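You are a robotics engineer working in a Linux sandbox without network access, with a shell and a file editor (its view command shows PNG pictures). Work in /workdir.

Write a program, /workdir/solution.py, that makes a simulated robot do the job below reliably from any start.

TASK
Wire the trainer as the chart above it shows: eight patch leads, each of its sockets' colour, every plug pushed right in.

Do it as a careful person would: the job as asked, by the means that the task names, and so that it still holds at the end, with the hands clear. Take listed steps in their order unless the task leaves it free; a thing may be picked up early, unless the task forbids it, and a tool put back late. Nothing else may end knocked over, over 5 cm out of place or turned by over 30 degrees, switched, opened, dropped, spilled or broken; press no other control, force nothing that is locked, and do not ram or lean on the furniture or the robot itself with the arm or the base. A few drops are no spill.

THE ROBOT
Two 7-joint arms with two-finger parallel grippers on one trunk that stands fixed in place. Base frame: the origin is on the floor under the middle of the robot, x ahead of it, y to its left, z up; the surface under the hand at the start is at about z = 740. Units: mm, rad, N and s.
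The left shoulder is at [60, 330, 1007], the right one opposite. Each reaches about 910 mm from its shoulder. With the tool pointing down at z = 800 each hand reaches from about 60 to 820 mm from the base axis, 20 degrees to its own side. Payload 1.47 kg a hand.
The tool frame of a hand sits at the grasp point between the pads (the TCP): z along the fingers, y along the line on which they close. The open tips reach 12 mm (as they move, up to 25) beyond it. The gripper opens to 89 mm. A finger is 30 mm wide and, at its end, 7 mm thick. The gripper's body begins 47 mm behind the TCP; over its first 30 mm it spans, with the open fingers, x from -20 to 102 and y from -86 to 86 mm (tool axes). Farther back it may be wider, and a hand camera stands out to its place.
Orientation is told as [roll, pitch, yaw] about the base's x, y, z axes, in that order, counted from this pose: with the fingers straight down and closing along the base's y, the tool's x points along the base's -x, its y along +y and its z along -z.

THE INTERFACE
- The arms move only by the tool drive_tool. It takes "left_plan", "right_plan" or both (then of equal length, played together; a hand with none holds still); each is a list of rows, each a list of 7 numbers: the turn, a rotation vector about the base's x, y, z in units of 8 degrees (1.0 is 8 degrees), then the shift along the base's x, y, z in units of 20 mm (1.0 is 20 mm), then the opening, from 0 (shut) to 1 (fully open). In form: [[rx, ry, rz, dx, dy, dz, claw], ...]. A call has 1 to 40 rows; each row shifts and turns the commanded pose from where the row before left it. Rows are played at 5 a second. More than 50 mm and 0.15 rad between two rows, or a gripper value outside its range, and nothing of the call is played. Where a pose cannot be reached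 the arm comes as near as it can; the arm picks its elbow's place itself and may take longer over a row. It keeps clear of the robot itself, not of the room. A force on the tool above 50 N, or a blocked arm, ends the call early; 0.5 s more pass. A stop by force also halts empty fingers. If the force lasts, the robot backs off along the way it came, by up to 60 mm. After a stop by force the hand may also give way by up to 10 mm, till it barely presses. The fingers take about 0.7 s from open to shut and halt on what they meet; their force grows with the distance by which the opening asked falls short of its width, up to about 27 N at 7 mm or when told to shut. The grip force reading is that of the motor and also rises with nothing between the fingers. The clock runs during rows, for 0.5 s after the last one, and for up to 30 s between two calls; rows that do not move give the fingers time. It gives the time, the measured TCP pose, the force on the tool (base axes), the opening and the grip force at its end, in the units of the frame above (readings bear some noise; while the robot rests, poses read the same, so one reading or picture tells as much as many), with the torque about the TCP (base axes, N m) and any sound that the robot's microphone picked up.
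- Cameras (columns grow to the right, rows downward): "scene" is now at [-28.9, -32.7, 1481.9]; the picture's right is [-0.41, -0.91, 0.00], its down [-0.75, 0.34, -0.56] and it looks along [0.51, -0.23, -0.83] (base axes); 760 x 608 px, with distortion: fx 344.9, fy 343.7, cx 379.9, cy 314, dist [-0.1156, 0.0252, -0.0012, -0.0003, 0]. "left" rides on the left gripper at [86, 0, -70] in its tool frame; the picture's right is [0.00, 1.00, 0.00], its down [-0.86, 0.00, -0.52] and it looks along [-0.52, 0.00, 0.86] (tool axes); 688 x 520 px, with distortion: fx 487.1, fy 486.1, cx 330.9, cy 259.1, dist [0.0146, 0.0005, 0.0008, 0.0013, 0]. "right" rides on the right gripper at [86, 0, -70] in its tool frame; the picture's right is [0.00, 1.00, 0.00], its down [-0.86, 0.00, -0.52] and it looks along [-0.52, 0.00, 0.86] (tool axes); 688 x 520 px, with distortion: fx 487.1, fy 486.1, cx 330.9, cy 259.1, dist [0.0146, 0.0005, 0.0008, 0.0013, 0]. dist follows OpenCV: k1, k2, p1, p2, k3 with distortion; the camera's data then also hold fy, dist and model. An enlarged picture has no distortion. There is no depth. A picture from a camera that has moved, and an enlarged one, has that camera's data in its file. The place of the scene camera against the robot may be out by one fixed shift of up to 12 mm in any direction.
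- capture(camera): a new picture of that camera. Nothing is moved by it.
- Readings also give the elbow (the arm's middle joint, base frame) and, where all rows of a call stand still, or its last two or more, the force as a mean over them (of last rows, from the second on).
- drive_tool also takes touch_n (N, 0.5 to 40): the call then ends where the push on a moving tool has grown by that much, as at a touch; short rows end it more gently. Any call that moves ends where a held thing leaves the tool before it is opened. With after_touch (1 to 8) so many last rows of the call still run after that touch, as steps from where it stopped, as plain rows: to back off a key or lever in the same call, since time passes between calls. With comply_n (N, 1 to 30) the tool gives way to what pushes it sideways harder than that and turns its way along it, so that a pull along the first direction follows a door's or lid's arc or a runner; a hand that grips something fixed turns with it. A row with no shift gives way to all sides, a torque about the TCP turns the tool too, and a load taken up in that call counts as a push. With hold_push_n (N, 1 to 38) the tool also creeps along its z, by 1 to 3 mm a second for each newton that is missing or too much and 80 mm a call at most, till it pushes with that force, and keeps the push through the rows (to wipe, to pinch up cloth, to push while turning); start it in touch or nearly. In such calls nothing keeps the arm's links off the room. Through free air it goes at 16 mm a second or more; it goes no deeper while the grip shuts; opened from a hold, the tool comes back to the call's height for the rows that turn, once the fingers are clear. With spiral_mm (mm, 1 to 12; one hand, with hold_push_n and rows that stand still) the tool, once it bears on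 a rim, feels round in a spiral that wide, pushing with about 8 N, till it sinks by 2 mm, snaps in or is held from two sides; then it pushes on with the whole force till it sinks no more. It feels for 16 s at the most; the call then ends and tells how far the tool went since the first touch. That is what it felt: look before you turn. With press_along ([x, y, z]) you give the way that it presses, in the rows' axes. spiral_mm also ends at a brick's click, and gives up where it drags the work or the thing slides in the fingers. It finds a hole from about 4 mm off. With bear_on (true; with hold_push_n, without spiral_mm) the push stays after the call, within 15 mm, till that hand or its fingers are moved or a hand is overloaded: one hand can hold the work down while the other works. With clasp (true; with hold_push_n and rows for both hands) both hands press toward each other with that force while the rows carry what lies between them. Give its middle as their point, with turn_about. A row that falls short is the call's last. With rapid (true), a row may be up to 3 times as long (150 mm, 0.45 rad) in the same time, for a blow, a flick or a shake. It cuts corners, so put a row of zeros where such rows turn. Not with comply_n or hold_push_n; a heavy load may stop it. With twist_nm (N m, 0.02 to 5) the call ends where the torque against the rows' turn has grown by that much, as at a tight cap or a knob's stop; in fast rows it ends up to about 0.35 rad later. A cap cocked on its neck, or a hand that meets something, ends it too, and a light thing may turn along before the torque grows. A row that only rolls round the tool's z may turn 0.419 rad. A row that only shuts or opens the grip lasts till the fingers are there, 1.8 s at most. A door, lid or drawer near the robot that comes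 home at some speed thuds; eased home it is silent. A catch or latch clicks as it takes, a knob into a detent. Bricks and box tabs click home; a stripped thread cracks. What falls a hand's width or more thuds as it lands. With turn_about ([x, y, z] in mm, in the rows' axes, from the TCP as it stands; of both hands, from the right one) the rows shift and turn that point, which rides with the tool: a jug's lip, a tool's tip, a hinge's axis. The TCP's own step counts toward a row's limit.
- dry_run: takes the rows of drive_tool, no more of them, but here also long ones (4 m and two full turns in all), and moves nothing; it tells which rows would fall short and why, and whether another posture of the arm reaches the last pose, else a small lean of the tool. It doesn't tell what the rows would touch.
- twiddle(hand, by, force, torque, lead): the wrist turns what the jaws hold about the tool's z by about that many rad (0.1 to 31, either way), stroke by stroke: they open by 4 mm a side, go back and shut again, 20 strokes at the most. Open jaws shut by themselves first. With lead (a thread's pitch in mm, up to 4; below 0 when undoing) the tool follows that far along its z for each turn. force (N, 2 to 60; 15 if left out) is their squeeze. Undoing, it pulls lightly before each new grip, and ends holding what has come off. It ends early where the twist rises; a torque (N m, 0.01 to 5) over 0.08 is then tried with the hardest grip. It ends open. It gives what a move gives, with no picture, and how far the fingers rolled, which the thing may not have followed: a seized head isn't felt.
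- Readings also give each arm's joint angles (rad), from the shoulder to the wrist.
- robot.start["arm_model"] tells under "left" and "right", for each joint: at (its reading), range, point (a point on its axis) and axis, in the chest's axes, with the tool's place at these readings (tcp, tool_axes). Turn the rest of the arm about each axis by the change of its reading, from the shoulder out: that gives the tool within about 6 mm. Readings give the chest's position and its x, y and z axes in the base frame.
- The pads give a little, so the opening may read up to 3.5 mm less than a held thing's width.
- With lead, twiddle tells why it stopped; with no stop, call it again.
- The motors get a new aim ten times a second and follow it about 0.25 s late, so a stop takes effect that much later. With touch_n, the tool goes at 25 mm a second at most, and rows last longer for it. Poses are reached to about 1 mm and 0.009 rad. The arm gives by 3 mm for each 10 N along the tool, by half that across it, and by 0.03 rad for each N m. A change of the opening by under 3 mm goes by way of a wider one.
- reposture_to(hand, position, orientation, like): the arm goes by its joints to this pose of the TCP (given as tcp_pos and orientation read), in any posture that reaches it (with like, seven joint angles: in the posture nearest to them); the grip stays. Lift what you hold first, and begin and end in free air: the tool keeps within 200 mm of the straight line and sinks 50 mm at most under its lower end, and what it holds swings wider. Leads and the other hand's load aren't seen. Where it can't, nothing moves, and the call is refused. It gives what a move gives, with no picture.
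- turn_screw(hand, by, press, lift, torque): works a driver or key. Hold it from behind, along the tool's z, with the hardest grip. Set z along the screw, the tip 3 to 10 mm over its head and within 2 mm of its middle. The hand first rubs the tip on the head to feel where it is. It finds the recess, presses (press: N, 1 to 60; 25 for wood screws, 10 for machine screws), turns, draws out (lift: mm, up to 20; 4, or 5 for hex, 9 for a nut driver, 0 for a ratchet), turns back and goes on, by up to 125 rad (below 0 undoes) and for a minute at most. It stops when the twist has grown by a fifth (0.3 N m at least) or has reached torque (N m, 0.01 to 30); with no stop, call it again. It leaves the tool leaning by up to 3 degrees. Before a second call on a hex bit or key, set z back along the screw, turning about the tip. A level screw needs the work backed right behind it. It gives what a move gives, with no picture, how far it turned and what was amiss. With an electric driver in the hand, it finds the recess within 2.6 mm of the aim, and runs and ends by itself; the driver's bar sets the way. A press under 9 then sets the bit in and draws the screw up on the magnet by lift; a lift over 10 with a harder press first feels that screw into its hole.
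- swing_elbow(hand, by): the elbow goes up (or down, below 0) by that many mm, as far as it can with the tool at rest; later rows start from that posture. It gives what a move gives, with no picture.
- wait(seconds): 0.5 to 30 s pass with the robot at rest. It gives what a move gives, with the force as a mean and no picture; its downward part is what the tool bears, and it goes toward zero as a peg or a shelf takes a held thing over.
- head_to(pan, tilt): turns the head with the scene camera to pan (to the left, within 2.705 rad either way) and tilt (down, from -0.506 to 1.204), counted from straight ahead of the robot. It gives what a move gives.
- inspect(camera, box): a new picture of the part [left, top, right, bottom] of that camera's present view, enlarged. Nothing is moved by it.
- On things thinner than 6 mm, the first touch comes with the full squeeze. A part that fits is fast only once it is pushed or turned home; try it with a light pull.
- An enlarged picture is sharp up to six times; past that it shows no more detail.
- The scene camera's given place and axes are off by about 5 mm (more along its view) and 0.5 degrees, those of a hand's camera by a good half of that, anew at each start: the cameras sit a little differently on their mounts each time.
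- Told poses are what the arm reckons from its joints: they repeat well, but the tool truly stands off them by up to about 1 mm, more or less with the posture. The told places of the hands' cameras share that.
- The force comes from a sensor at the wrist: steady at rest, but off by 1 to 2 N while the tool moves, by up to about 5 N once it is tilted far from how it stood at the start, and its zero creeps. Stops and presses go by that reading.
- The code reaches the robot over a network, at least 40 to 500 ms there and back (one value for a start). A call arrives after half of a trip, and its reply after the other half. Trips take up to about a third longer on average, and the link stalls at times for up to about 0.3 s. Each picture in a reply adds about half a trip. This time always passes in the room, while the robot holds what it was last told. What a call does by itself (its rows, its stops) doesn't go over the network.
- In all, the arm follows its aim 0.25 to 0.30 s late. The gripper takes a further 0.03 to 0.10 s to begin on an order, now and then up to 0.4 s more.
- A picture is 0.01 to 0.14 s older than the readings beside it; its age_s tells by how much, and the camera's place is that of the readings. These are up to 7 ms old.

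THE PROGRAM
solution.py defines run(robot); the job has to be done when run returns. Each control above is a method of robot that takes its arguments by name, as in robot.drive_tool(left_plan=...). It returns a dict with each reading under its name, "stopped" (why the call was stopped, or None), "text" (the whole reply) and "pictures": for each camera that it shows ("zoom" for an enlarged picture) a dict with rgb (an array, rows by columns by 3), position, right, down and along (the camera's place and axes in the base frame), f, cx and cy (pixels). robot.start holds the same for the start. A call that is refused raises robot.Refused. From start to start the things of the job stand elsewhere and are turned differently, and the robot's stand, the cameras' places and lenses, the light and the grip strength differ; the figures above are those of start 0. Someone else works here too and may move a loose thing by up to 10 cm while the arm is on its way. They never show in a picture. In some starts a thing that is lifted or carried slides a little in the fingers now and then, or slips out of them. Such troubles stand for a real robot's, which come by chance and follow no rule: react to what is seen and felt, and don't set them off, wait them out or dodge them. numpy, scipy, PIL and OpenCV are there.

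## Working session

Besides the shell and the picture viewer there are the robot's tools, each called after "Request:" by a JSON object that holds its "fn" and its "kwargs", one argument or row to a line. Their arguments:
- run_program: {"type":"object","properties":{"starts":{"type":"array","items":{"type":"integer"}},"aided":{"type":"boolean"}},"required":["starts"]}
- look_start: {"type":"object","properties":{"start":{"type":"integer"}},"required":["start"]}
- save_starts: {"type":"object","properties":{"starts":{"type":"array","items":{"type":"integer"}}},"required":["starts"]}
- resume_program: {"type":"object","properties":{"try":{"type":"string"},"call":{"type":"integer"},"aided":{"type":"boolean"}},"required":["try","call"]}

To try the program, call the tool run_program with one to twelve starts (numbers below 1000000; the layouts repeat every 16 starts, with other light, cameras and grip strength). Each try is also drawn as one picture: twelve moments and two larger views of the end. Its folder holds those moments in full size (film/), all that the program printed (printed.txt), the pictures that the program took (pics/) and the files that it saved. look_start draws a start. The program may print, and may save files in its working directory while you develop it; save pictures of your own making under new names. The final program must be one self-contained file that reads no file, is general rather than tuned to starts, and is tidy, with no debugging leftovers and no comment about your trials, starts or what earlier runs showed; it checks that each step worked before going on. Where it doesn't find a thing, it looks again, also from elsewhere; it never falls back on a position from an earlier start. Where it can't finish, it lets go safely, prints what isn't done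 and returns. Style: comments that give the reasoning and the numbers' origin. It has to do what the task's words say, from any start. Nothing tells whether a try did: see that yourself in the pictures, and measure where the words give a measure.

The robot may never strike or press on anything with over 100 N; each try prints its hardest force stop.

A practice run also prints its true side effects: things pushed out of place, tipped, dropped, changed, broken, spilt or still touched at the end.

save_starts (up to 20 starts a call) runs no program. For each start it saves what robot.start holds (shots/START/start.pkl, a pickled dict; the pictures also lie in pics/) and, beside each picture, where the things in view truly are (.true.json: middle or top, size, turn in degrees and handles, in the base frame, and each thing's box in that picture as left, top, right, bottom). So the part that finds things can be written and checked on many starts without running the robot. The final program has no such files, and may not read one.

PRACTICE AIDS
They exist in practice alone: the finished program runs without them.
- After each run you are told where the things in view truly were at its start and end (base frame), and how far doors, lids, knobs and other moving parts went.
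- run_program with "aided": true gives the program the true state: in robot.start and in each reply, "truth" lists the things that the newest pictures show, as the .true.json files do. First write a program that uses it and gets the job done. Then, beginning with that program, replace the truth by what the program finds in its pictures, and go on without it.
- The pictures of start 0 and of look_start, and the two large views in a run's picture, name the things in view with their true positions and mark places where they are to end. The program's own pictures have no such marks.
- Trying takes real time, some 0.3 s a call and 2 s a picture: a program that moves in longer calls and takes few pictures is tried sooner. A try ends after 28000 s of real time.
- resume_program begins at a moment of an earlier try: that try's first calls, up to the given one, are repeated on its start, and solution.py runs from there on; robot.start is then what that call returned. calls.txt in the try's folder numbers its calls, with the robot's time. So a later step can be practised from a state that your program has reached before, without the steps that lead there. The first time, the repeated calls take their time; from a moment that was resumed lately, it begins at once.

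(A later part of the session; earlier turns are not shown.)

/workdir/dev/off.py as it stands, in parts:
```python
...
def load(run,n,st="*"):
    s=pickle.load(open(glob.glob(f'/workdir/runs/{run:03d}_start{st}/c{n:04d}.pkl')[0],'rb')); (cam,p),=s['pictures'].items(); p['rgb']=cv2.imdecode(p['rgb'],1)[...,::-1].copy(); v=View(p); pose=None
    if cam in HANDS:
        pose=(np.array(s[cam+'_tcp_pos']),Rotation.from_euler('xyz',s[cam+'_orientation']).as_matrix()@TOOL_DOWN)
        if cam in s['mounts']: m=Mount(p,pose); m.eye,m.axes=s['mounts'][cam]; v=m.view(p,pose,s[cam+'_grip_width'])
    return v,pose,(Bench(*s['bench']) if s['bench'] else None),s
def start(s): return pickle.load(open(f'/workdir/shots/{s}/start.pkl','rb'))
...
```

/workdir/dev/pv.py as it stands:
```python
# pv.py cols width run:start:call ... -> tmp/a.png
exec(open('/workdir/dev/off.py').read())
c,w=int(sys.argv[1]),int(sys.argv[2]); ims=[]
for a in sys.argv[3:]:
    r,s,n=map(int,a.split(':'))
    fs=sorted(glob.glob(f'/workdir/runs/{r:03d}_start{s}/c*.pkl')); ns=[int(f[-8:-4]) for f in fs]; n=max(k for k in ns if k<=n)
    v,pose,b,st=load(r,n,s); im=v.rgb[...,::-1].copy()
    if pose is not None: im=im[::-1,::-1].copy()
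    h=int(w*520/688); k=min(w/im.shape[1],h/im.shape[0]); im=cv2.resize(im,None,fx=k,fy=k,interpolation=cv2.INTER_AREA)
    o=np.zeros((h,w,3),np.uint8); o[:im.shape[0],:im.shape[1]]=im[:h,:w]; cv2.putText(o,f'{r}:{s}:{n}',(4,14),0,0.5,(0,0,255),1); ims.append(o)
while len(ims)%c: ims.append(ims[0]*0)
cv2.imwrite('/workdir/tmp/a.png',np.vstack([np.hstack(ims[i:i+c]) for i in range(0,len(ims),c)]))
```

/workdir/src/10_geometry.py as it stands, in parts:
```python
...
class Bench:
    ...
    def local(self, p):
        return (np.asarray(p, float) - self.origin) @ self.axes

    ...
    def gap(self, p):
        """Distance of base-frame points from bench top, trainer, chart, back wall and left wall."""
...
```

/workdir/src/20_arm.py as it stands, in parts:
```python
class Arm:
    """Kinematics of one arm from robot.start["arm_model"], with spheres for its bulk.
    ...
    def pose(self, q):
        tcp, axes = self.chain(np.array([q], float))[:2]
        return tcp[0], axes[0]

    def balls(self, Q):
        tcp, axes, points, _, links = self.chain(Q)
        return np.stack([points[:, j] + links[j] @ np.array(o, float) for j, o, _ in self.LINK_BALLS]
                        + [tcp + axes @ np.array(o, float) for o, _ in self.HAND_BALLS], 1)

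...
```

View /workdir/tmp/a.png

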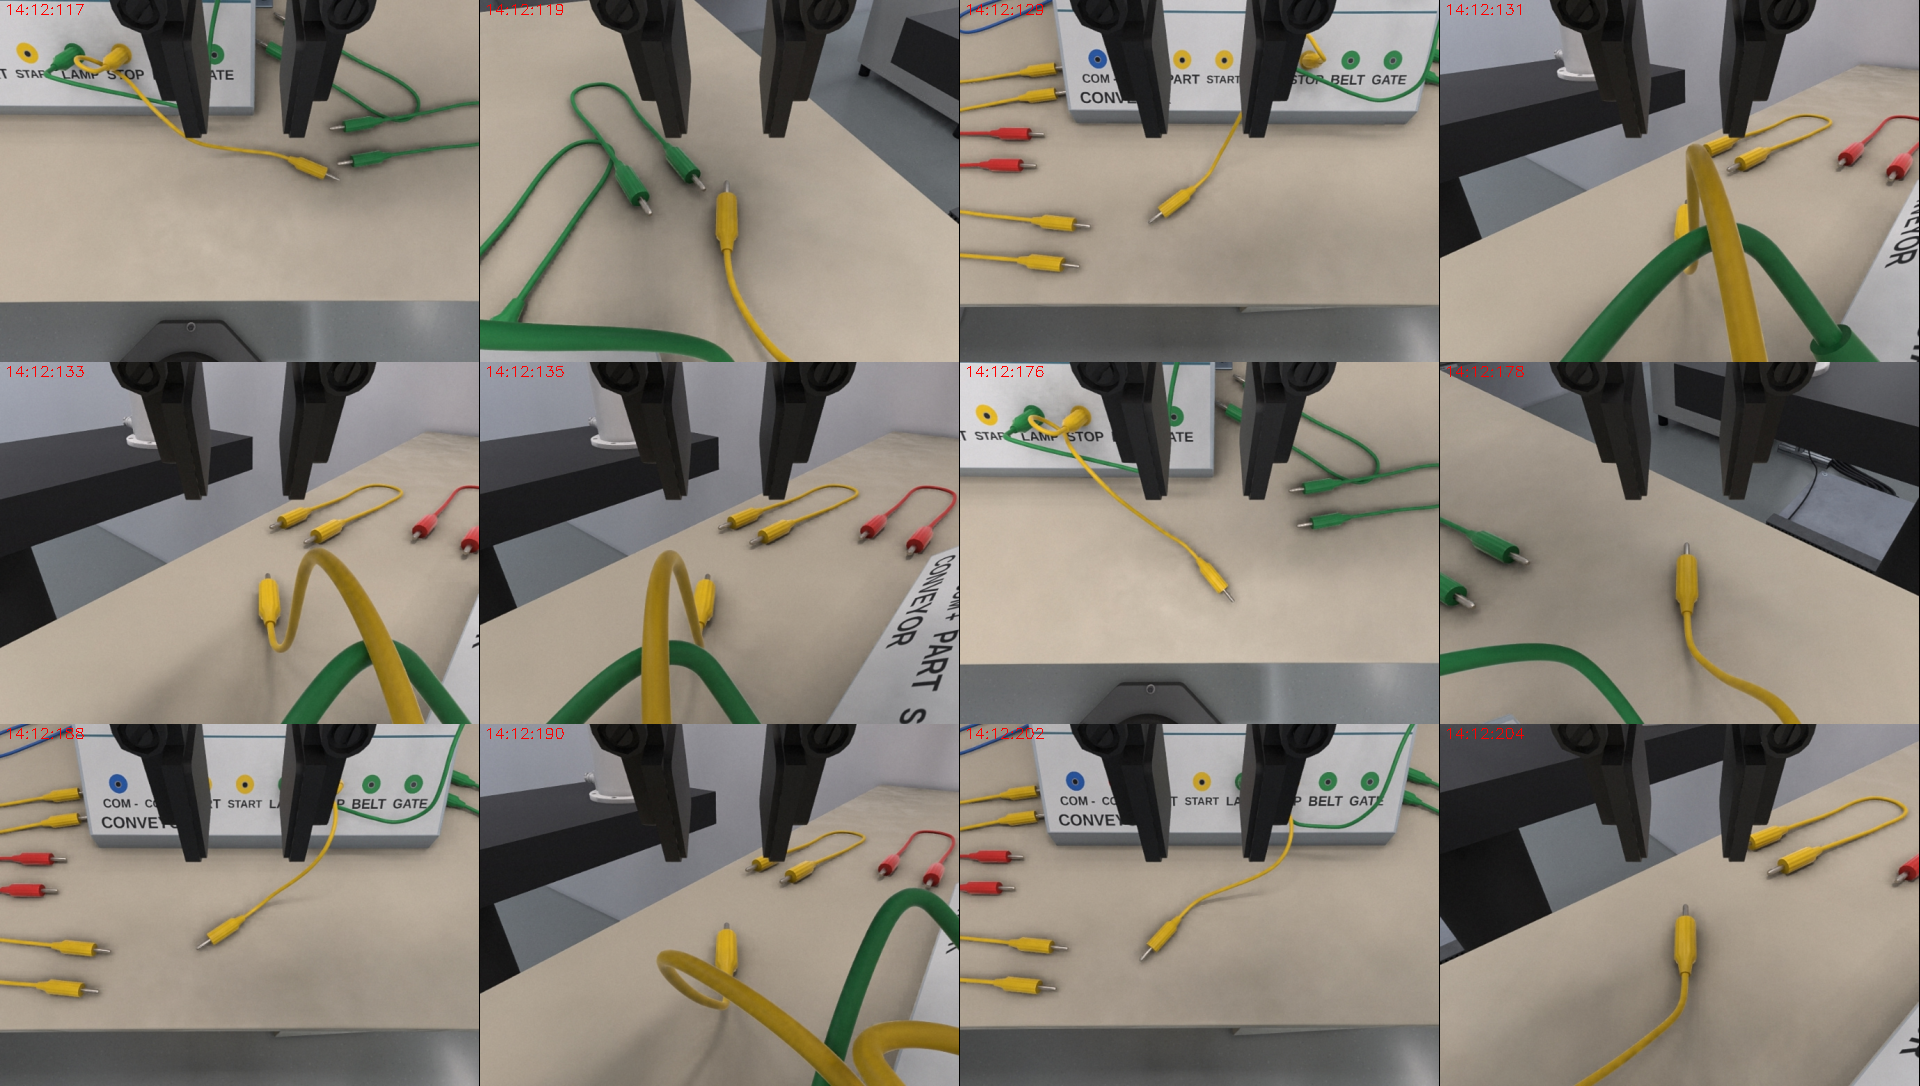

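```bash
cd /workdir && cat > dev/lg.sh <<'EOF'
#!/bin/bash
# lg.sh run start from to
awk -v a=$3 -v b=$4 '{n=substr($1,2)+0; if ($1 ~ /^\[[0-9]+$/ && n>=a && n<=b) print}' /workdir/runs/$(printf %03d $1)_start$2/log.txt | sed -e 's/\["[a-z]* joints allow[^"]*",\? \?\]\?//' -e 's/  */ /g' | cut -c1-${5:-210}
EOF
chmod +x dev/lg.sh; dev/lg.sh 14 14 118 128 330; echo; dev/lg.sh 14 14 190 216; echo; dev/lg.sh 14 12 194 200; grep -n "passed its limit" runs/014_start12/log.txt | cut -c1-300
```

```text
[118 222s 450r] drive_tool right 1.1s 2.5r [ 410.4 -175.7 821.8] F [-0.4 -0.6 -0.9] w 12.2 q [-1.06 0.8 0.68 2.51 -1.86 -0.6 -0.81] 
[119 223s 455r] drive_tool right 2.4s 5.8r [ 410.4 -175.8 821.7] F [-1.4 -1.1 1. ] w 12.2 q [-1.05 0.8 0.68 2.5 -1.87 -0.61 -0.8 ] stopped in row 8 (right hand): TOUCH 
[119 225s 455r] push False [23.32 -0.18 0.03] F [-1.7 1.03 -0.47]
[120 225s 459r] drive_tool right 1.5s 4.1r [ 410.4 -176. 821.7] F [-0.5 -0.9 -0.5] w 17.1 q [-1.05 0.8 0.68 2.5 -1.87 -0.61 -0.8 ] 
[120 227s 461r] truth 13 [([418.0, -153.0, 808.0], [783.0, 833.0], 44)]
[121 227s 464r] drive_tool right 1.7s 4.8r [ 395.9 -222.2 847.2] F [-0.4 -0.4 -0.6] w 17.1 q [-1.09 0.65 0.6 2.5 -2.02 -0.78 -0.66] 
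[123 228s 469r] drive_tool right 1.7s 3.7r [ 375.4 -255.5 921.2] F [-0.2 0.9 -1.7] w 25.8 q [-1.16 0.33 0.6 2.51 -2.1 -1.04 -0.46] 
[124 230s 474r] reposture_to right 1.9s 4.9r [ 466.2 -226.1 925.2] F [-18.5 -5.8 2.4] w 28.1 q [-1.34 0.44 1.01 2.44 -1.92 -0.68 -0.63] stopped (right hand): the force on the tool passed its limit at 69 N (the readings are from after the stop); the commanded pose is now the measured one ['stops so far: 1, the hardest at 69 N']
[124 232s 474r] SETBACK the right arm was stopped: stopped (right hand): the force on the tool passed its limit at 69 N (the readings are from after the stop); the commanded pose is now the measured one
[125 232s 479r] drive_tool right 2.0s 4.5r [ 451.2 -264.8 978.7] F [-0.2 -0.1 0.1] w 25.8 q [-1.49 0.21 1.03 2.41 -1.96 -0.94 -0.54] stopped in row 7 (right hand): the held thing left the tool; the commanded pose is now the measured one 'stops so far: 1, the hardest at 69 N']
[126 234s 481r] reposture_to right 2.0s 2.1r [ 578. -430.1 932.6] F [0.4 0. 0.1] w 25.8 q [-1.68 0.16 1.31 2.35 -1.58 -0.04 -1.18] ['stops so far: 1, the hardest at 69 N']
[127 236s 483r] reposture_to right 2.9s 2.2r [ 312.7 -266.8 994.4] F [-0.6 0.2 -0.9] w 25.8 q [-1.7 0.87 2.2 2.31 -0.41 1.72 -2.33] ['stops so far: 1, the hardest at 69 N']
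[128 239s 485r] survey [-136. -178.] y(-160,-222) 0.89 c37 g(-78,-156) 0.93 c0
[128 239s 485r] free plug signs [2]
[128 239s 485r] way in 3 right 0.1 -33
[128 239s 485r] way in 3 left 0.1 33
[128 239s 485r] free plug [-160.86 -222.18 6.5 ] [ 0.03 -1. 0. ] planned [-175. -235. 6.5] [ 0. -1. 0.]

[190 350s 722r] survey [-136. 32.] r(-123,148) 0.85 c0 r(-93,171) 0.86 c0 y(-152,93) 0.94 c0 y(-51,248) 0.82 c0 y(-22,290) 0.68 c0 g(-78,-155) 0.88 c0
[190 350s 722r] free plug signs [2]
[190 350s 722r] way in 3 right 0.1 -33
[190 350s 722r] way in 3 left 0.1 33
[190 350s 722r] free plug [-152.59 93.63 6.5 ] [0.26 0.97 0. ] planned [-175. 79. 6.5] [-0. 1. 0.]
[191 350s 724r] reposture_to right 2.9s 3.3r [229.6 -62.1 871.5] F [-0.7 0.2 -1. ] w 25.8 q [-0.9 1.35 1.86 2.6 -1. 1.36 -2.07] ['stops so far: 1, the hardest at 69 N']
[192 353s 726r] reposture_to right 1.7s 1.6r [282.7 -66.1 853.9] F [-0.6 0. -0.7] w 25.8 q [-1.31 1.37 1.71 2.88 -1.55 0.91 -2.81] ['stops so far: 1, the hardest at 69 N']
[193 355s 729r] close look [ 0.65 -1.6 0. ] 0.825 crowding 0
[194 355s 731r] drive_tool right 2.8s 3.7r [293.4 -28.8 796. ] F [-0.3 -0.4 0.3] w 25.8 q [-1.04 1.34 1.44 2.75 -1.85 0.84 -2.62] 'stops so far: 1, the hardest at 69 N']
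[195 358s 734r] drive_tool right 1.5s 3.0r [294. -28.8 776.1] F [ 0.1 -0.6 -0.4] w 25.8 q [-1.01 1.36 1.37 2.73 -1.94 0.83 -2.6 ] 'stops so far: 1, the hardest at 69 N']
[196 359s 737r] drive_tool right 1.7s 3.3r [293.6 -28.4 769.1] F [-0.9 -0.5 -0.4] w 25.8 q [-1. 1.36 1.34 2.73 -1.97 0.82 -2.59] stopped in row 5 (right hand): TOUCH 'stops so far: 1, the hardest at 69 N']
[196 361s 737r] touch True [-0.57 0.44 0.58]
[197 361s 740r] drive_tool right 1.1s 2.5r [293.4 -28.7 771.1] F [-1. -1.4 3.5] w 2.3 q [-1.01 1.36 1.34 2.73 -1.97 0.82 -2.59] 'stops so far: 1, the hardest at 69 N']
[198 362s 743r] drive_tool right 1.5s 3.3r [293.3 -28.6 771.3] F [-0.3 -0.6 -0.5] w 25.8 q [-1. 1.36 1.35 2.73 -1.96 0.82 -2.59] 'stops so far: 1, the hardest at 69 N']
[198 364s 743r] SETBACK the fingers didn't close on the yellow plug alone
[199 364s 747r] drive_tool right 2.3s 3.4r [286.1 -57.4 883.7] F [-0.7 -0.5 -0.3] w 25.8 q [-1.28 1.34 1.83 2.85 -1.42 0.92 -2.81] 'stops so far: 1, the hardest at 69 N']
[200 366s 748r] reposture_to right 1.6s 1.7r [344.6 -52.1 944.9] F [-0.7 -0.1 -1.1] w 25.8 q [-1.05 1.39 1.95 2.48 -1.07 1.23 -2.32] ['stops so far: 1, the hardest at 69 N']
[201 367s 750r] reposture_to right 1.7s 1.7r [327.6 -48.2 994.4] F [-0.6 -0.6 -0.8] w 25.8 q [-0.64 1.15 1.92 1.97 -0.68 1.74 -1.65] ['stops so far: 1, the hardest at 69 N']
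[202 369s 753r] survey [-122. 41.] r(-123,148) 0.86 c0 r(-93,172) 0.84 c0 y(-153,110) 0.96 c0 y(-51,249) 0.85 c0 y(-14,258) 0.82 c0 g(-78,-155) 0.86 c0 b(73,312) 0.65 c0
[202 369s 753r] free plug signs [2]
[202 369s 753r] way in 3 right 0.1 -33
[202 369s 753r] way in 3 left 0.1 33
[202 369s 753r] free plug [-153.73 110.26 6.5 ] [0.03 1. 0. ] planned [-152.59 93.63 6.5 ] [0.26 0.97 0. ]
[203 369s 756r] reposture_to right 3.3s 3.5r [ 240.7 140.9 1121.9] F [-0.5 -1.5 -1. ] w 25.8 q [-0.64 1.12 1.81 2.24 0.52 0.65 -0.78] ['stops so far: 1, the hardest at 69 N']
[204 372s 758r] reposture_to right 2.2s 2.2r [279.3 34.5 847.7] F [-0.5 -0.3 -1. ] w 25.8 q [-0.64 1.05 1.69 2.52 1.74 -0.41 0.09] ['stops so far: 1, the hardest at 69 N']
[205 375s 759r] reposture_to right 1.4s 1.6r [298.5 -52. 854. ] F [-0.5 -0.3 -0.5] w 25.8 q [-0.73 1.05 1.82 2.53 1.9 -0.79 0.34] ['stops so far: 1, the hardest at 69 N']
[206 376s 762r] close look [ 1. -1.66 0. ] 0.8375 crowding 0
[207 376s 764r] drive_tool right 2.6s 3.5r [301. -13.2 796.3] F [-0.7 0.1 -0.8] w 25.8 q [-0.51 0.93 1.57 2.52 1.67 -0.59 0.57] 'stops so far: 1, the hardest at 69 N']
[208 379s 767r] drive_tool right 1.5s 3.2r [300.8 -13.2 776.9] F [-0.9 -0.2 -1. ] w 25.8 q [-0.48 0.91 1.5 2.55 1.55 -0.55 0.67] 'stops so far: 1, the hardest at 69 N']
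[209 380s 771r] drive_tool right 1.6s 3.4r [300.2 -13.4 769.1] F [-1.2 -0.3 -0.3] w 25.8 q [-0.47 0.91 1.47 2.56 1.49 -0.53 0.73] stopped in row 5 (right hand): TOUCH 'stops so far: 1, the hardest at 69 N']
[209 382s 771r] touch True [-0.35 -0.07 0.58]
[210 382s 774r] drive_tool right 1.3s 2.8r [299.5 -13.2 771.7] F [-1.7 -1.7 6. ] w 9.5 q [-0.47 0.91 1.48 2.56 1.5 -0.53 0.72] 'stops so far: 1, the hardest at 69 N']
[211 383s 778r] drive_tool right 1.9s 4.7r [300.5 -17.2 919. ] F [-0.4 0. -1.2] w 1.9 q [-0.61 1.01 1.92 2.33 2.07 -0.91 0.28] 'stops so far: 1, the hardest at 69 N']
[211 385s 778r] swivel 3.3 3.2 [-0.61 1.01 1.92 2.33 2.07 -0.91 0.28] [-0.57 1.28 1.9 1.7 2.23 -1.43 1.61]
[212 385s 784r] reposture_to right 2.3s 5.8r [ 431.1 -104.3 978.7] F [-0.8 0. -1. ] w 1.9 q [-0.57 1.25 1.86 1.69 2.27 -1.4 1.58] ['stops so far: 1, the hardest at 69 N']
[213 387s 788r] drive_tool right 1.5s 3.5r [ 471.3 -104.4 948.7] F [-1. -0.2 -1.7] w 1.9 q [-0.5 1.3 1.78 1.53 2.21 -1.42 1.46] 'stops so far: 1, the hardest at 69 N']
[213 389s 788r] SETBACK the yellow plug slipped out of the fingers
[214 389s 794r] reposture_to right 2.4s 6.3r [ 579.4 68.6 1061.9] F [-0.1 -0.4 -1.5] w 0.0 q [-0.44 1.19 1.84 1.72 1.56 -0.69 0.81] stopped (right hand): the held thing left the tool; the commanded pose is now 
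[214 391s 794r] SETBACK the right arm was stopped: stopped (right hand): the held thing left the tool; the commanded pose is now the measured one
[215 391s 796r] drive_tool right 2.4s 2.6r [ 553. 20.9 1147.2] F [-0.7 -0.4 -1.2] w 0.0 q [-0.53 1.14 2.05 1.66 1.76 -0.86 0.67] 'stops so far: 1, the hardest at 69 N']
[216 394s 799r] reposture_to right 2.4s 2.6r [ 457.9 140.2 1311. ] F [-0.5 -0.8 -1.2] w 0.0 q [-0.67 0.87 1.91 1.83 0.74 0.3 -0.69] ['stops so far: 1, the hardest at 69 N']

[194 372s 764r] close look [-0.59 0.63 0. ] 0.7625 crowding 0
[195 372s 767r] drive_tool right 2.3s 3.7r [499.1 38.9 796.6] F [ 0.3 -0.2 -0.2] w 26.0 q [0.07 0.69 0.54 1.77 0.25 0.84 1.29] 
[196 374s 771r] drive_tool right 1.4s 4.0r [499.4 39.3 777.3] F [0.7 0.3 0.3] w 26.0 q [0.09 0.72 0.53 1.77 0.24 0.8 1.27] 
[197 375s 775r] drive_tool right 1.7s 4.1r [499.6 39.4 769. ] F [0.6 0. 0.8] w 26.0 q [0.09 0.74 0.52 1.76 0.24 0.79 1.27] stopped in row 5 (right hand): TOUCH 
[197 377s 775r] touch True [ 0.19 -0.13 0.15]
[198 377s 778r] drive_tool right 1.2s 3.0r [499.6 39.4 769.3] F [ 0.4 -0.1 0.7] w 0.0 q [0.09 0.74 0.52 1.76 0.24 0.79 1.27] 
[199 378s 781r] drive_tool right 1.0s 2.7r [499.7 39.5 769.1] F [0.2 0.1 0.5] w 26.0 q [0.09 0.74 0.52 1.76 0.24 0.79 1.27] 
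[199 379s 781r] SETBACK the fingers didn't close on the yellow plug alone
[200 379s 784r] drive_tool right 2.2s 3.7r [517.6 14.9 880.5] F [ 0.2 -0.1 0. ] w 26.0 q [0.02 0.56 0.55 1.69 0.28 1.05 1.29] 
965:[645 1206s 2305r]     drive_tool left 2.5s 3.7r [609.   92.8 822.4] F [-0.9  0.4  2.3] w 12.0 q [-0.95  1.33  1.21  2.11 -0.43  0.17 -2.1 ] stopped in row 9 (left hand): the force on the tool passed its limit at 50 N (the readings are from after the stop); the commanded pose is now the measured 
```

```bash
cd /workdir && python dev/pv.py 4 480 14:14:122 14:14:128 14:14:130 14:14:132 14:14:190 14:14:193 14:14:202 14:14:205 14:14:218 14:14:443 14:14:640 14:14:644
```

```text
(no output)
```

View /workdir/tmp/a.png

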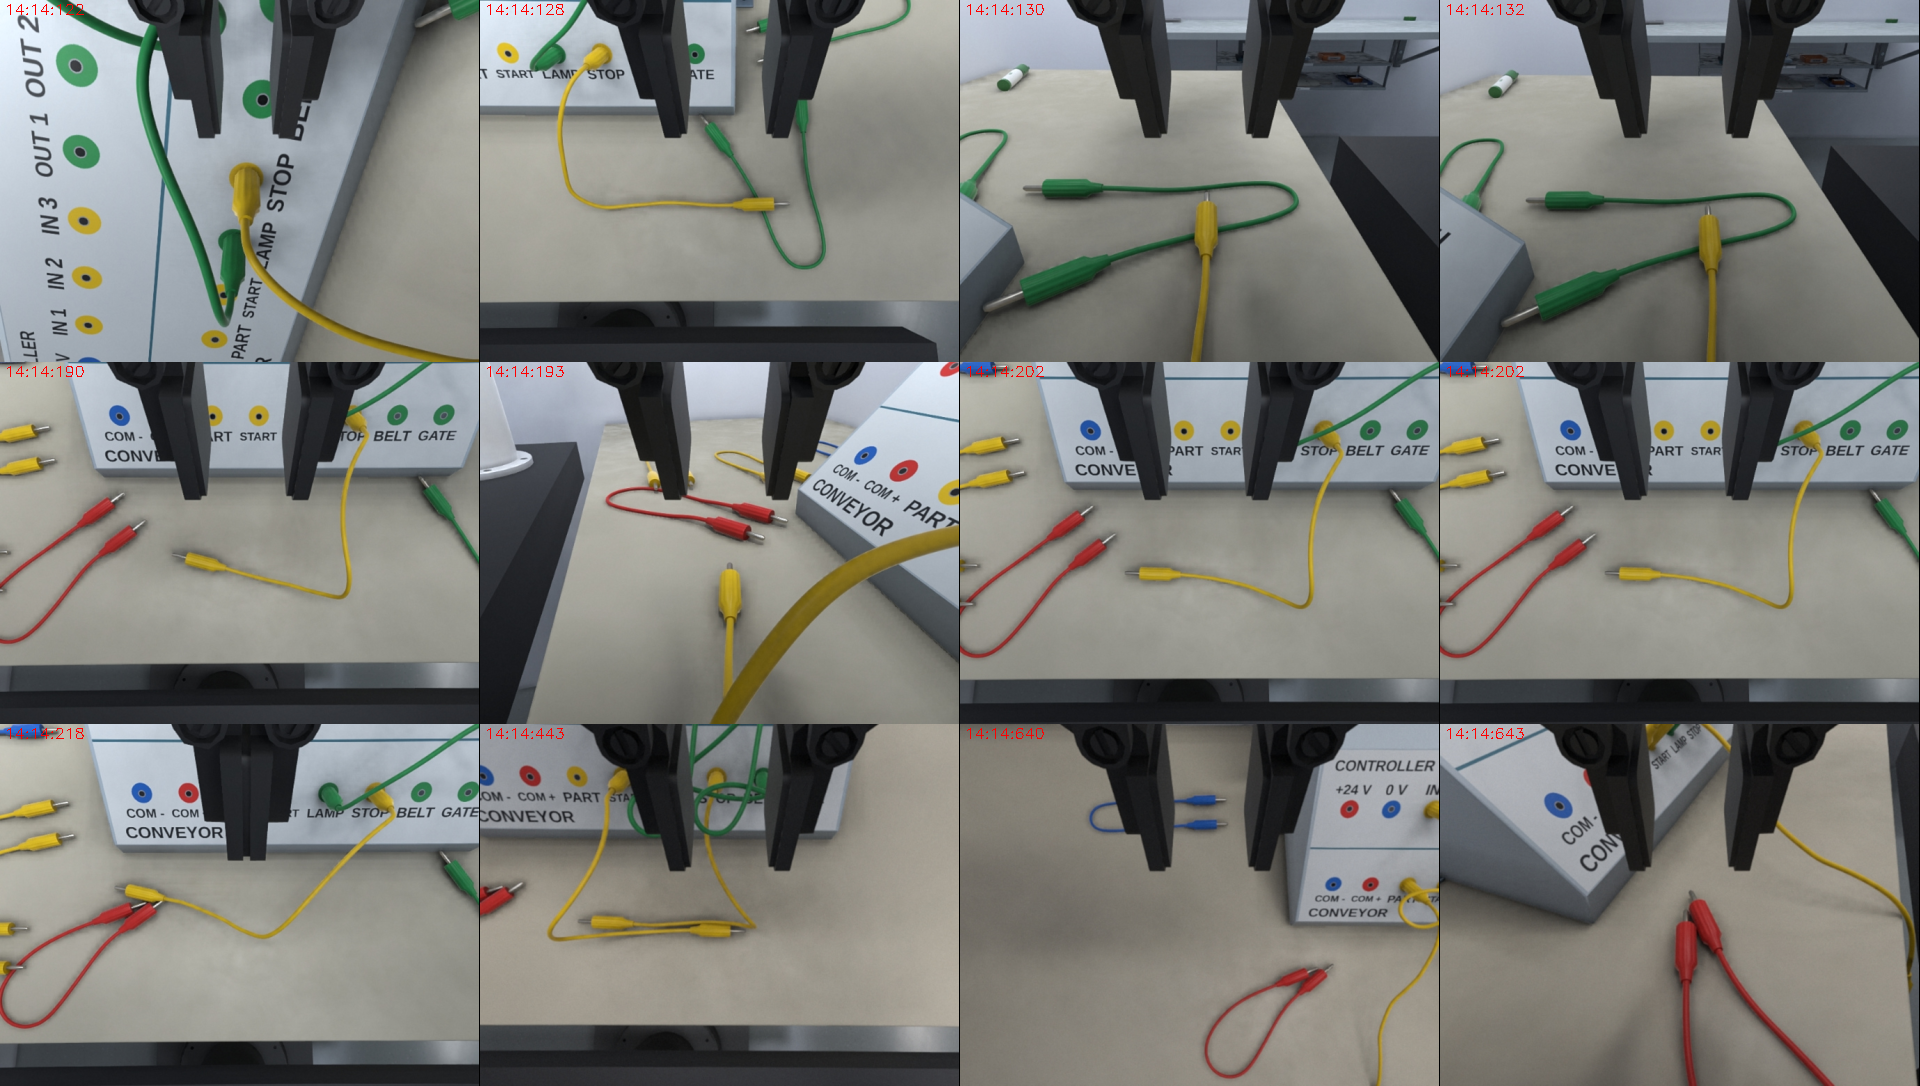

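```bash
cd /workdir && cat > tmp/t1.py <<'EOF'
exec(open('/workdir/dev/off.py').read())
st=start(14); arm=Arm(st,'right'); b=load(14,122,14)[2]
for q in ([-1.16,0.33,0.6,2.51,-2.1,-1.04,-0.46],[-1.34,0.44,1.01,2.44,-1.92,-0.68,-0.63]):
    Q=np.array([q]); B=arm.balls(Q)[0]; p,a=arm.pose(q)
    print('tcp',b.local(p),'z',a[:,2],'x',a[:,0]); print(np.c_[b.local(B),b.gap(B)-arm.radii].round())
EOF
python tmp/t1.py; dev/lg.sh 14 12 628 660 250; grep -n "^12[2-6] " runs/014_start14/calls.txt | cut -c1-400; ls runs/014_start14/film
```

```text
tcp [ -76.62 -166.5   183.19] z [ 0.27  0.83 -0.48] x [-0.66  0.53  0.53]
[[-380. -272.  372.  304.]
 [-368. -299.  457.  395.]
 [-313. -352.  531.  431.]
 [-219. -401.  470.  381.]
 [-186. -405.  391.  336.]
 [-155. -409.  318.  256.]
 [-123. -414.  242.  162.]
 [-145. -372.  302.  244.]
 [-128. -322.  273.  212.]
 [-115. -283.  250.  177.]
 [ -89. -246.  246.  146.]
 [-119. -254.  216.  149.]
 [ -76. -262.  278.  177.]
 [-146. -279.  208.  183.]
 [ -71. -207.  230.  129.]
 [-113. -217.  189.  131.]
 [-153. -181.  264.  209.]
 [-145. -222.  266.  214.]
 [ -81. -179.  190.  108.]
 [ -74. -158.  178.  105.]]
tcp [  13.11 -135.07  187.71] z [ 0.45  0.72 -0.53] x [-0.73  0.63  0.25]
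[[-383. -285.  367.  299.]
 [-375. -323.  449.  387.]
 [-317. -376.  521.  421.]
 [-207. -399.  473.  369.]
 [-162. -387.  402.  333.]
 [-119. -376.  335.  259.]
 [ -75. -365.  266.  173.]
 [ -97. -314.  318.  206.]
 [ -70. -270.  286.  159.]
 [ -49. -236.  261.  123.]
 [ -20. -201.  258.   96.]
 [ -43. -213.  222.   89.]
 [ -17. -212.  294.  134.]
 [ -68. -239.  213.  121.]
 [   4. -167.  241.   82.]
 [ -27. -183.  192.   69.]
 [ -82. -133.  247.  147.]
 [ -78. -173.  258.  158.]
 [   6. -146.  196.   50.]
 [  18. -128.  182.   43.]]
[628 1184s 2267r] reposture_to left 2.7s 3.6r [548.3 134.9 906.1] F [0.2 0.9 1.2] w 12.0 q [-1.29 1.2 1.42 2.39 -0.36 0.25 -2.05] 
[629 1186s 2269r] drive_tool left 1.5s 2.4r [587.8 134.5 864.7] F [0.5 0.8 1.7] w 12.0 q [-1.15 1.29 1.31 2.23 -0.39 0.26 -2.12] 
[630 1188s 2270r] gripped front -0.5 (100) rear 1.4 (0.181)
[630 1188s 2271r] rings [1, 3, 4] bench [ 0.09 -0.27 1.01] hole [0. 0. 0.]
[631 1188s 2272r] drive_tool left 1.0s 1.4r [579. 136.7 856.6] F [0.7 1. 1.6] w 12.0 q [-1.17 1.29 1.29 2.26 -0.4 0.24 -2.13] 
[632 1189s 2273r] rings [1, 3, 4] bench [ 0.32 -0.09 0.76] hole [0. 0. 0.]
[633 1189s 2275r] drive_tool left 1.2s 1.7r [596.9 132.8 874.9] F [0.3 1. 1.5] w 12.0 q [-1.14 1.28 1.33 2.2 -0.38 0.28 -2.1 ] 
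[634 1190s 2276r] rings [1, 3, 4, 10] bench [ 0.1 -0.12 0.81] hole [-0.05 -0.02 -0.05]
[635 1190s 2278r] drive_tool left 1.8s 2.7r [587.7 94.5 843.8] F [0.3 1. 1.5] w 12.0 q [-1.01 1.25 1.23 2.23 -0.41 0.09 -2.06] 
[636 1192s 2283r] drive_tool left 2.8s 4.4r [600.3 93.2 831.4] F [-1. -1.6 3.6] w 12.0 q [-0.97 1.29 1.21 2.17 -0.42 0.11 -2.08] 
[636 1194s 2283r] probe (0, 0) from [-8.82 0.76 0.35] to [ 8.74 -0.74 -0.09] F [-3.25 -1.26 -2.09]
[637 1194s 2287r] drive_tool left 2.8s 4.4r [604.2 93. 827.3] F [-2.7 0. 5.4] w 12.0 q [-0.96 1.31 1.21 2.15 -0.42 0.14 -2.09] stopped in row 9 (left hand): TOUCH 'heard: snap']
[637 1197s 2287r] push True [14.24 -1.31 0.24] F [-5.73 0.33 -1.88]
[638 1197s 2289r] drive_tool left 1.4s 1.8r [604.2 93.2 827.2] F [0.4 0.6 1.8] w 16.8 q [-0.97 1.31 1.21 2.15 -0.42 0.14 -2.09] 
[638 1199s 2290r] truth 10 [([616.0, 73.0, 810.0], [786.0, 834.0], 45)]
[639 1199s 2291r] drive_tool left 1.0s 2.2r [605. 93.9 826.5] F [0.5 0.8 1.5] w 16.8 q [-0.96 1.3 1.2 2.15 -0.42 0.13 -2.09] 
[640 1200s 2293r] drive_tool left 1.0s 1.4r [605.2 94.1 826.5] F [0.8 1.2 2.5] w 12.0 q [-0.96 1.29 1.2 2.15 -0.42 0.11 -2.08] 
[641 1201s 2296r] drive_tool left 2.3s 3.3r [605.9 92.9 825.4] F [-1.7 1.4 4.4] w 12.0 q [-0.96 1.32 1.2 2.14 -0.43 0.14 -2.09] stopped in row 9 (left hand): TOUCH 
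[641 1203s 2296r] push False [16.76 -1.47 0.36] F [-4.31 1.71 -1.64]
[642 1203s 2297r] drive_tool left 1.0s 1.4r [607.7 93.8 824.3] F [0. 0.8 2. ] w 16.8 q [-0.96 1.31 1.2 2.14 -0.43 0.12 -2.09] 
[642 1204s 2299r] truth 10 [([616.0, 73.0, 810.0], [786.0, 834.0], 45)]
[643 1204s 2300r] drive_tool left 1.0s 2.4r [607.6 93.8 824.3] F [0. 0.9 2.1] w 16.8 q [-0.96 1.31 1.2 2.14 -0.43 0.12 -2.09] 
[644 1205s 2301r] drive_tool left 1.0s 1.4r [607.6 93.8 824.3] F [0.2 0.7 1.9] w 12.0 q [-0.96 1.31 1.2 2.14 -0.43 0.12 -2.09] 
[645 1206s 2305r] drive_tool left 2.5s 3.7r [609. 92.8 822.4] F [-0.9 0.4 2.3] w 12.0 q [-0.95 1.33 1.21 2.11 -0.43 0.17 -2.1 ] stopped in row 9 (left hand): the force on the tool passed its limit at 50 N (the readings are from after the stop); the c
[645 1208s 2305r] push False [20.83 -2.08 0.46] F [-2.26 0.56 -0.91]
[646 1208s 2306r] drive_tool left 1.0s 1.2r [608.8 92.9 822.4] F [0.3 1. 1.9] w 16.8 q [-0.95 1.33 1.2 2.12 -0.43 0.16 -2.1 ] 'stops so far: 1, the hardest at 50 N']
[646 1210s 2307r] truth 10 [([617.0, 73.0, 809.0], [785.0, 833.0], 45)]
[647 1210s 2308r] drive_tool left 0.9s 2.2r [609.3 94.3 822.6] F [0. 0.6 2. ] w 16.8 q [-0.95 1.31 1.19 2.14 -0.43 0.11 -2.08] 'stops so far: 1, the hardest at 50 N']
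[648 1210s 2310r] drive_tool left 1.0s 1.3r [609.1 94.4 822.6] F [-0.4 0.8 2. ] w 12.0 q [-0.95 1.31 1.19 2.14 -0.43 0.11 -2.08] 'stops so far: 1, the hardest at 50 N']
[649 1211s 2313r] drive_tool left 2.2s 3.1r [609.8 94.2 822.1] F [-2.2 1.9 2.2] w 12.0 q [-0.95 1.32 1.2 2.13 -0.44 0.13 -2.09] stopped in row 8 (left hand): TOUCH 'stops so far: 1, the hardest at 50 N']
[649 1214s 2313r] push False [22.07 0.34 0. ] F [-3.11 1.87 0.33]
[650 1214s 2314r] drive_tool left 1.0s 1.4r [609.5 93.9 822. ] F [-2.3 1.8 2.7] w 17.2 q [-0.95 1.32 1.19 2.13 -0.44 0.11 -2.08] 'stops so far: 1, the hardest at 50 N']
[650 1215s 2315r] truth 10 [([617.0, 73.0, 809.0], [785.0, 833.0], 45)]
[651 1215s 2316r] drive_tool left 1.0s 2.2r [609.5 93.9 822. ] F [-2.2 1.8 2.7] w 17.2 q [-0.95 1.32 1.19 2.13 -0.44 0.11 -2.08] 'stops so far: 1, the hardest at 50 N']
[652 1216s 2318r] drive_tool left 1.0s 1.4r [609.6 93.9 822. ] F [-2.5 1.8 2.2] w 12.0 q [-0.95 1.32 1.19 2.13 -0.44 0.12 -2.08] 'stops so far: 1, the hardest at 50 N']
[653 1217s 2321r] drive_tool left 2.2s 3.2r [609.3 94.2 822.2] F [-4. 2.7 4.6] w 12.0 q [-0.96 1.33 1.2 2.13 -0.44 0.13 -2.09] stopped in row 8 (left hand): TOUCH 'stops so far: 1, the hardest at 50 N']
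[653 1219s 2321r] push False [21.48 -0.05 0.05] F [-6.08 2.73 0.05]
[654 1219s 2324r] drive_tool left 1.9s 2.5r [608.5 94.3 822.8] F [0.2 0.8 2.1] w 16.8 q [-0.96 1.33 1.2 2.13 -0.44 0.13 -2.09] 'stops so far: 1, the hardest at 50 N']
[654 1221s 2325r] truth 10 [([616.0, 73.0, 810.0], [786.0, 834.0], 44)]
[655 1221s 2326r] drive_tool left 1.7s 2.8r [595. 139.4 848.1] F [0.8 0.7 1.8] w 17.2 q [-1.13 1.29 1.26 2.22 -0.45 0.21 -2.09] 'stops so far: 1, the hardest at 50 N']
[657 1222s 2328r] drive_tool left 1.5s 0.9r [574.3 173.5 921.6] F [0.3 0.9 1.8] w 26.0 q [-1.34 1.22 1.46 2.31 -0.41 0.36 -2.02] 'stops so far: 1, the hardest at 50 N']
[658 1224s 2330r] reposture_to left 2.2s 1.3r [585.4 197.4 965.4] F [0.4 0. 2.2] w 26.0 q [-0.89 0.93 1.46 1.59 -0.51 1.4 -2.22] ['stops so far: 1, the hardest at 50 N']
[659 1226s 2330r] reposture_to left 1.2s 0.7r [512.8 185.6 992.6] F [ 0.6 -0.4 2.1] w 26.0 q [-0.7 0.81 1.45 1.51 -0.55 1.79 -2.38] ['stops so far: 1, the hardest at 50 N']
[660 1227s 2332r] survey [-136. 178.] r(-121,228) 0.89 c0 y(-181,203) 0.93 c0
[660 1227s 2332r] free plug signs [1]
[660 1227s 2332r] way in 4 left 0.6 47
[660 1227s 2332r] way in 4 right 1.7 -40
[660 1227s 2332r] free plug [-181.85 203.08 6.5 ] [-0.76 0.65 0. ] planned [-175. 235. 6.5] [0. 1. 0.]
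[660 1227s 2333r] move plug yellow [-181.85 203.08 6.5 ] to [-170. -57. 6.5] [-0.65 -0.76 0. ] {'slant': 75, 'twist': 0} 0.0
122:122 214.6 s drive_tool
123:123 214.7 s capture
124:124 215.7 s drive_tool
125:125 216.8 s drive_tool
126:126 219.2 s drive_tool
00_0s.png
01_52s.png
02_106s.png
03_149s.png
04_239s.png
05_369s.png
06_564s.png
07_746s.png
08_920s.png
09_1074s.png
10_1323s.png
11_1607s.png
```

```bash
cd /workdir && python dev/pv.py 3 640 14:12:630 14:12:632 14:12:634 14:12:656 14:12:660 14:12:857
```

```text
(no output)
```

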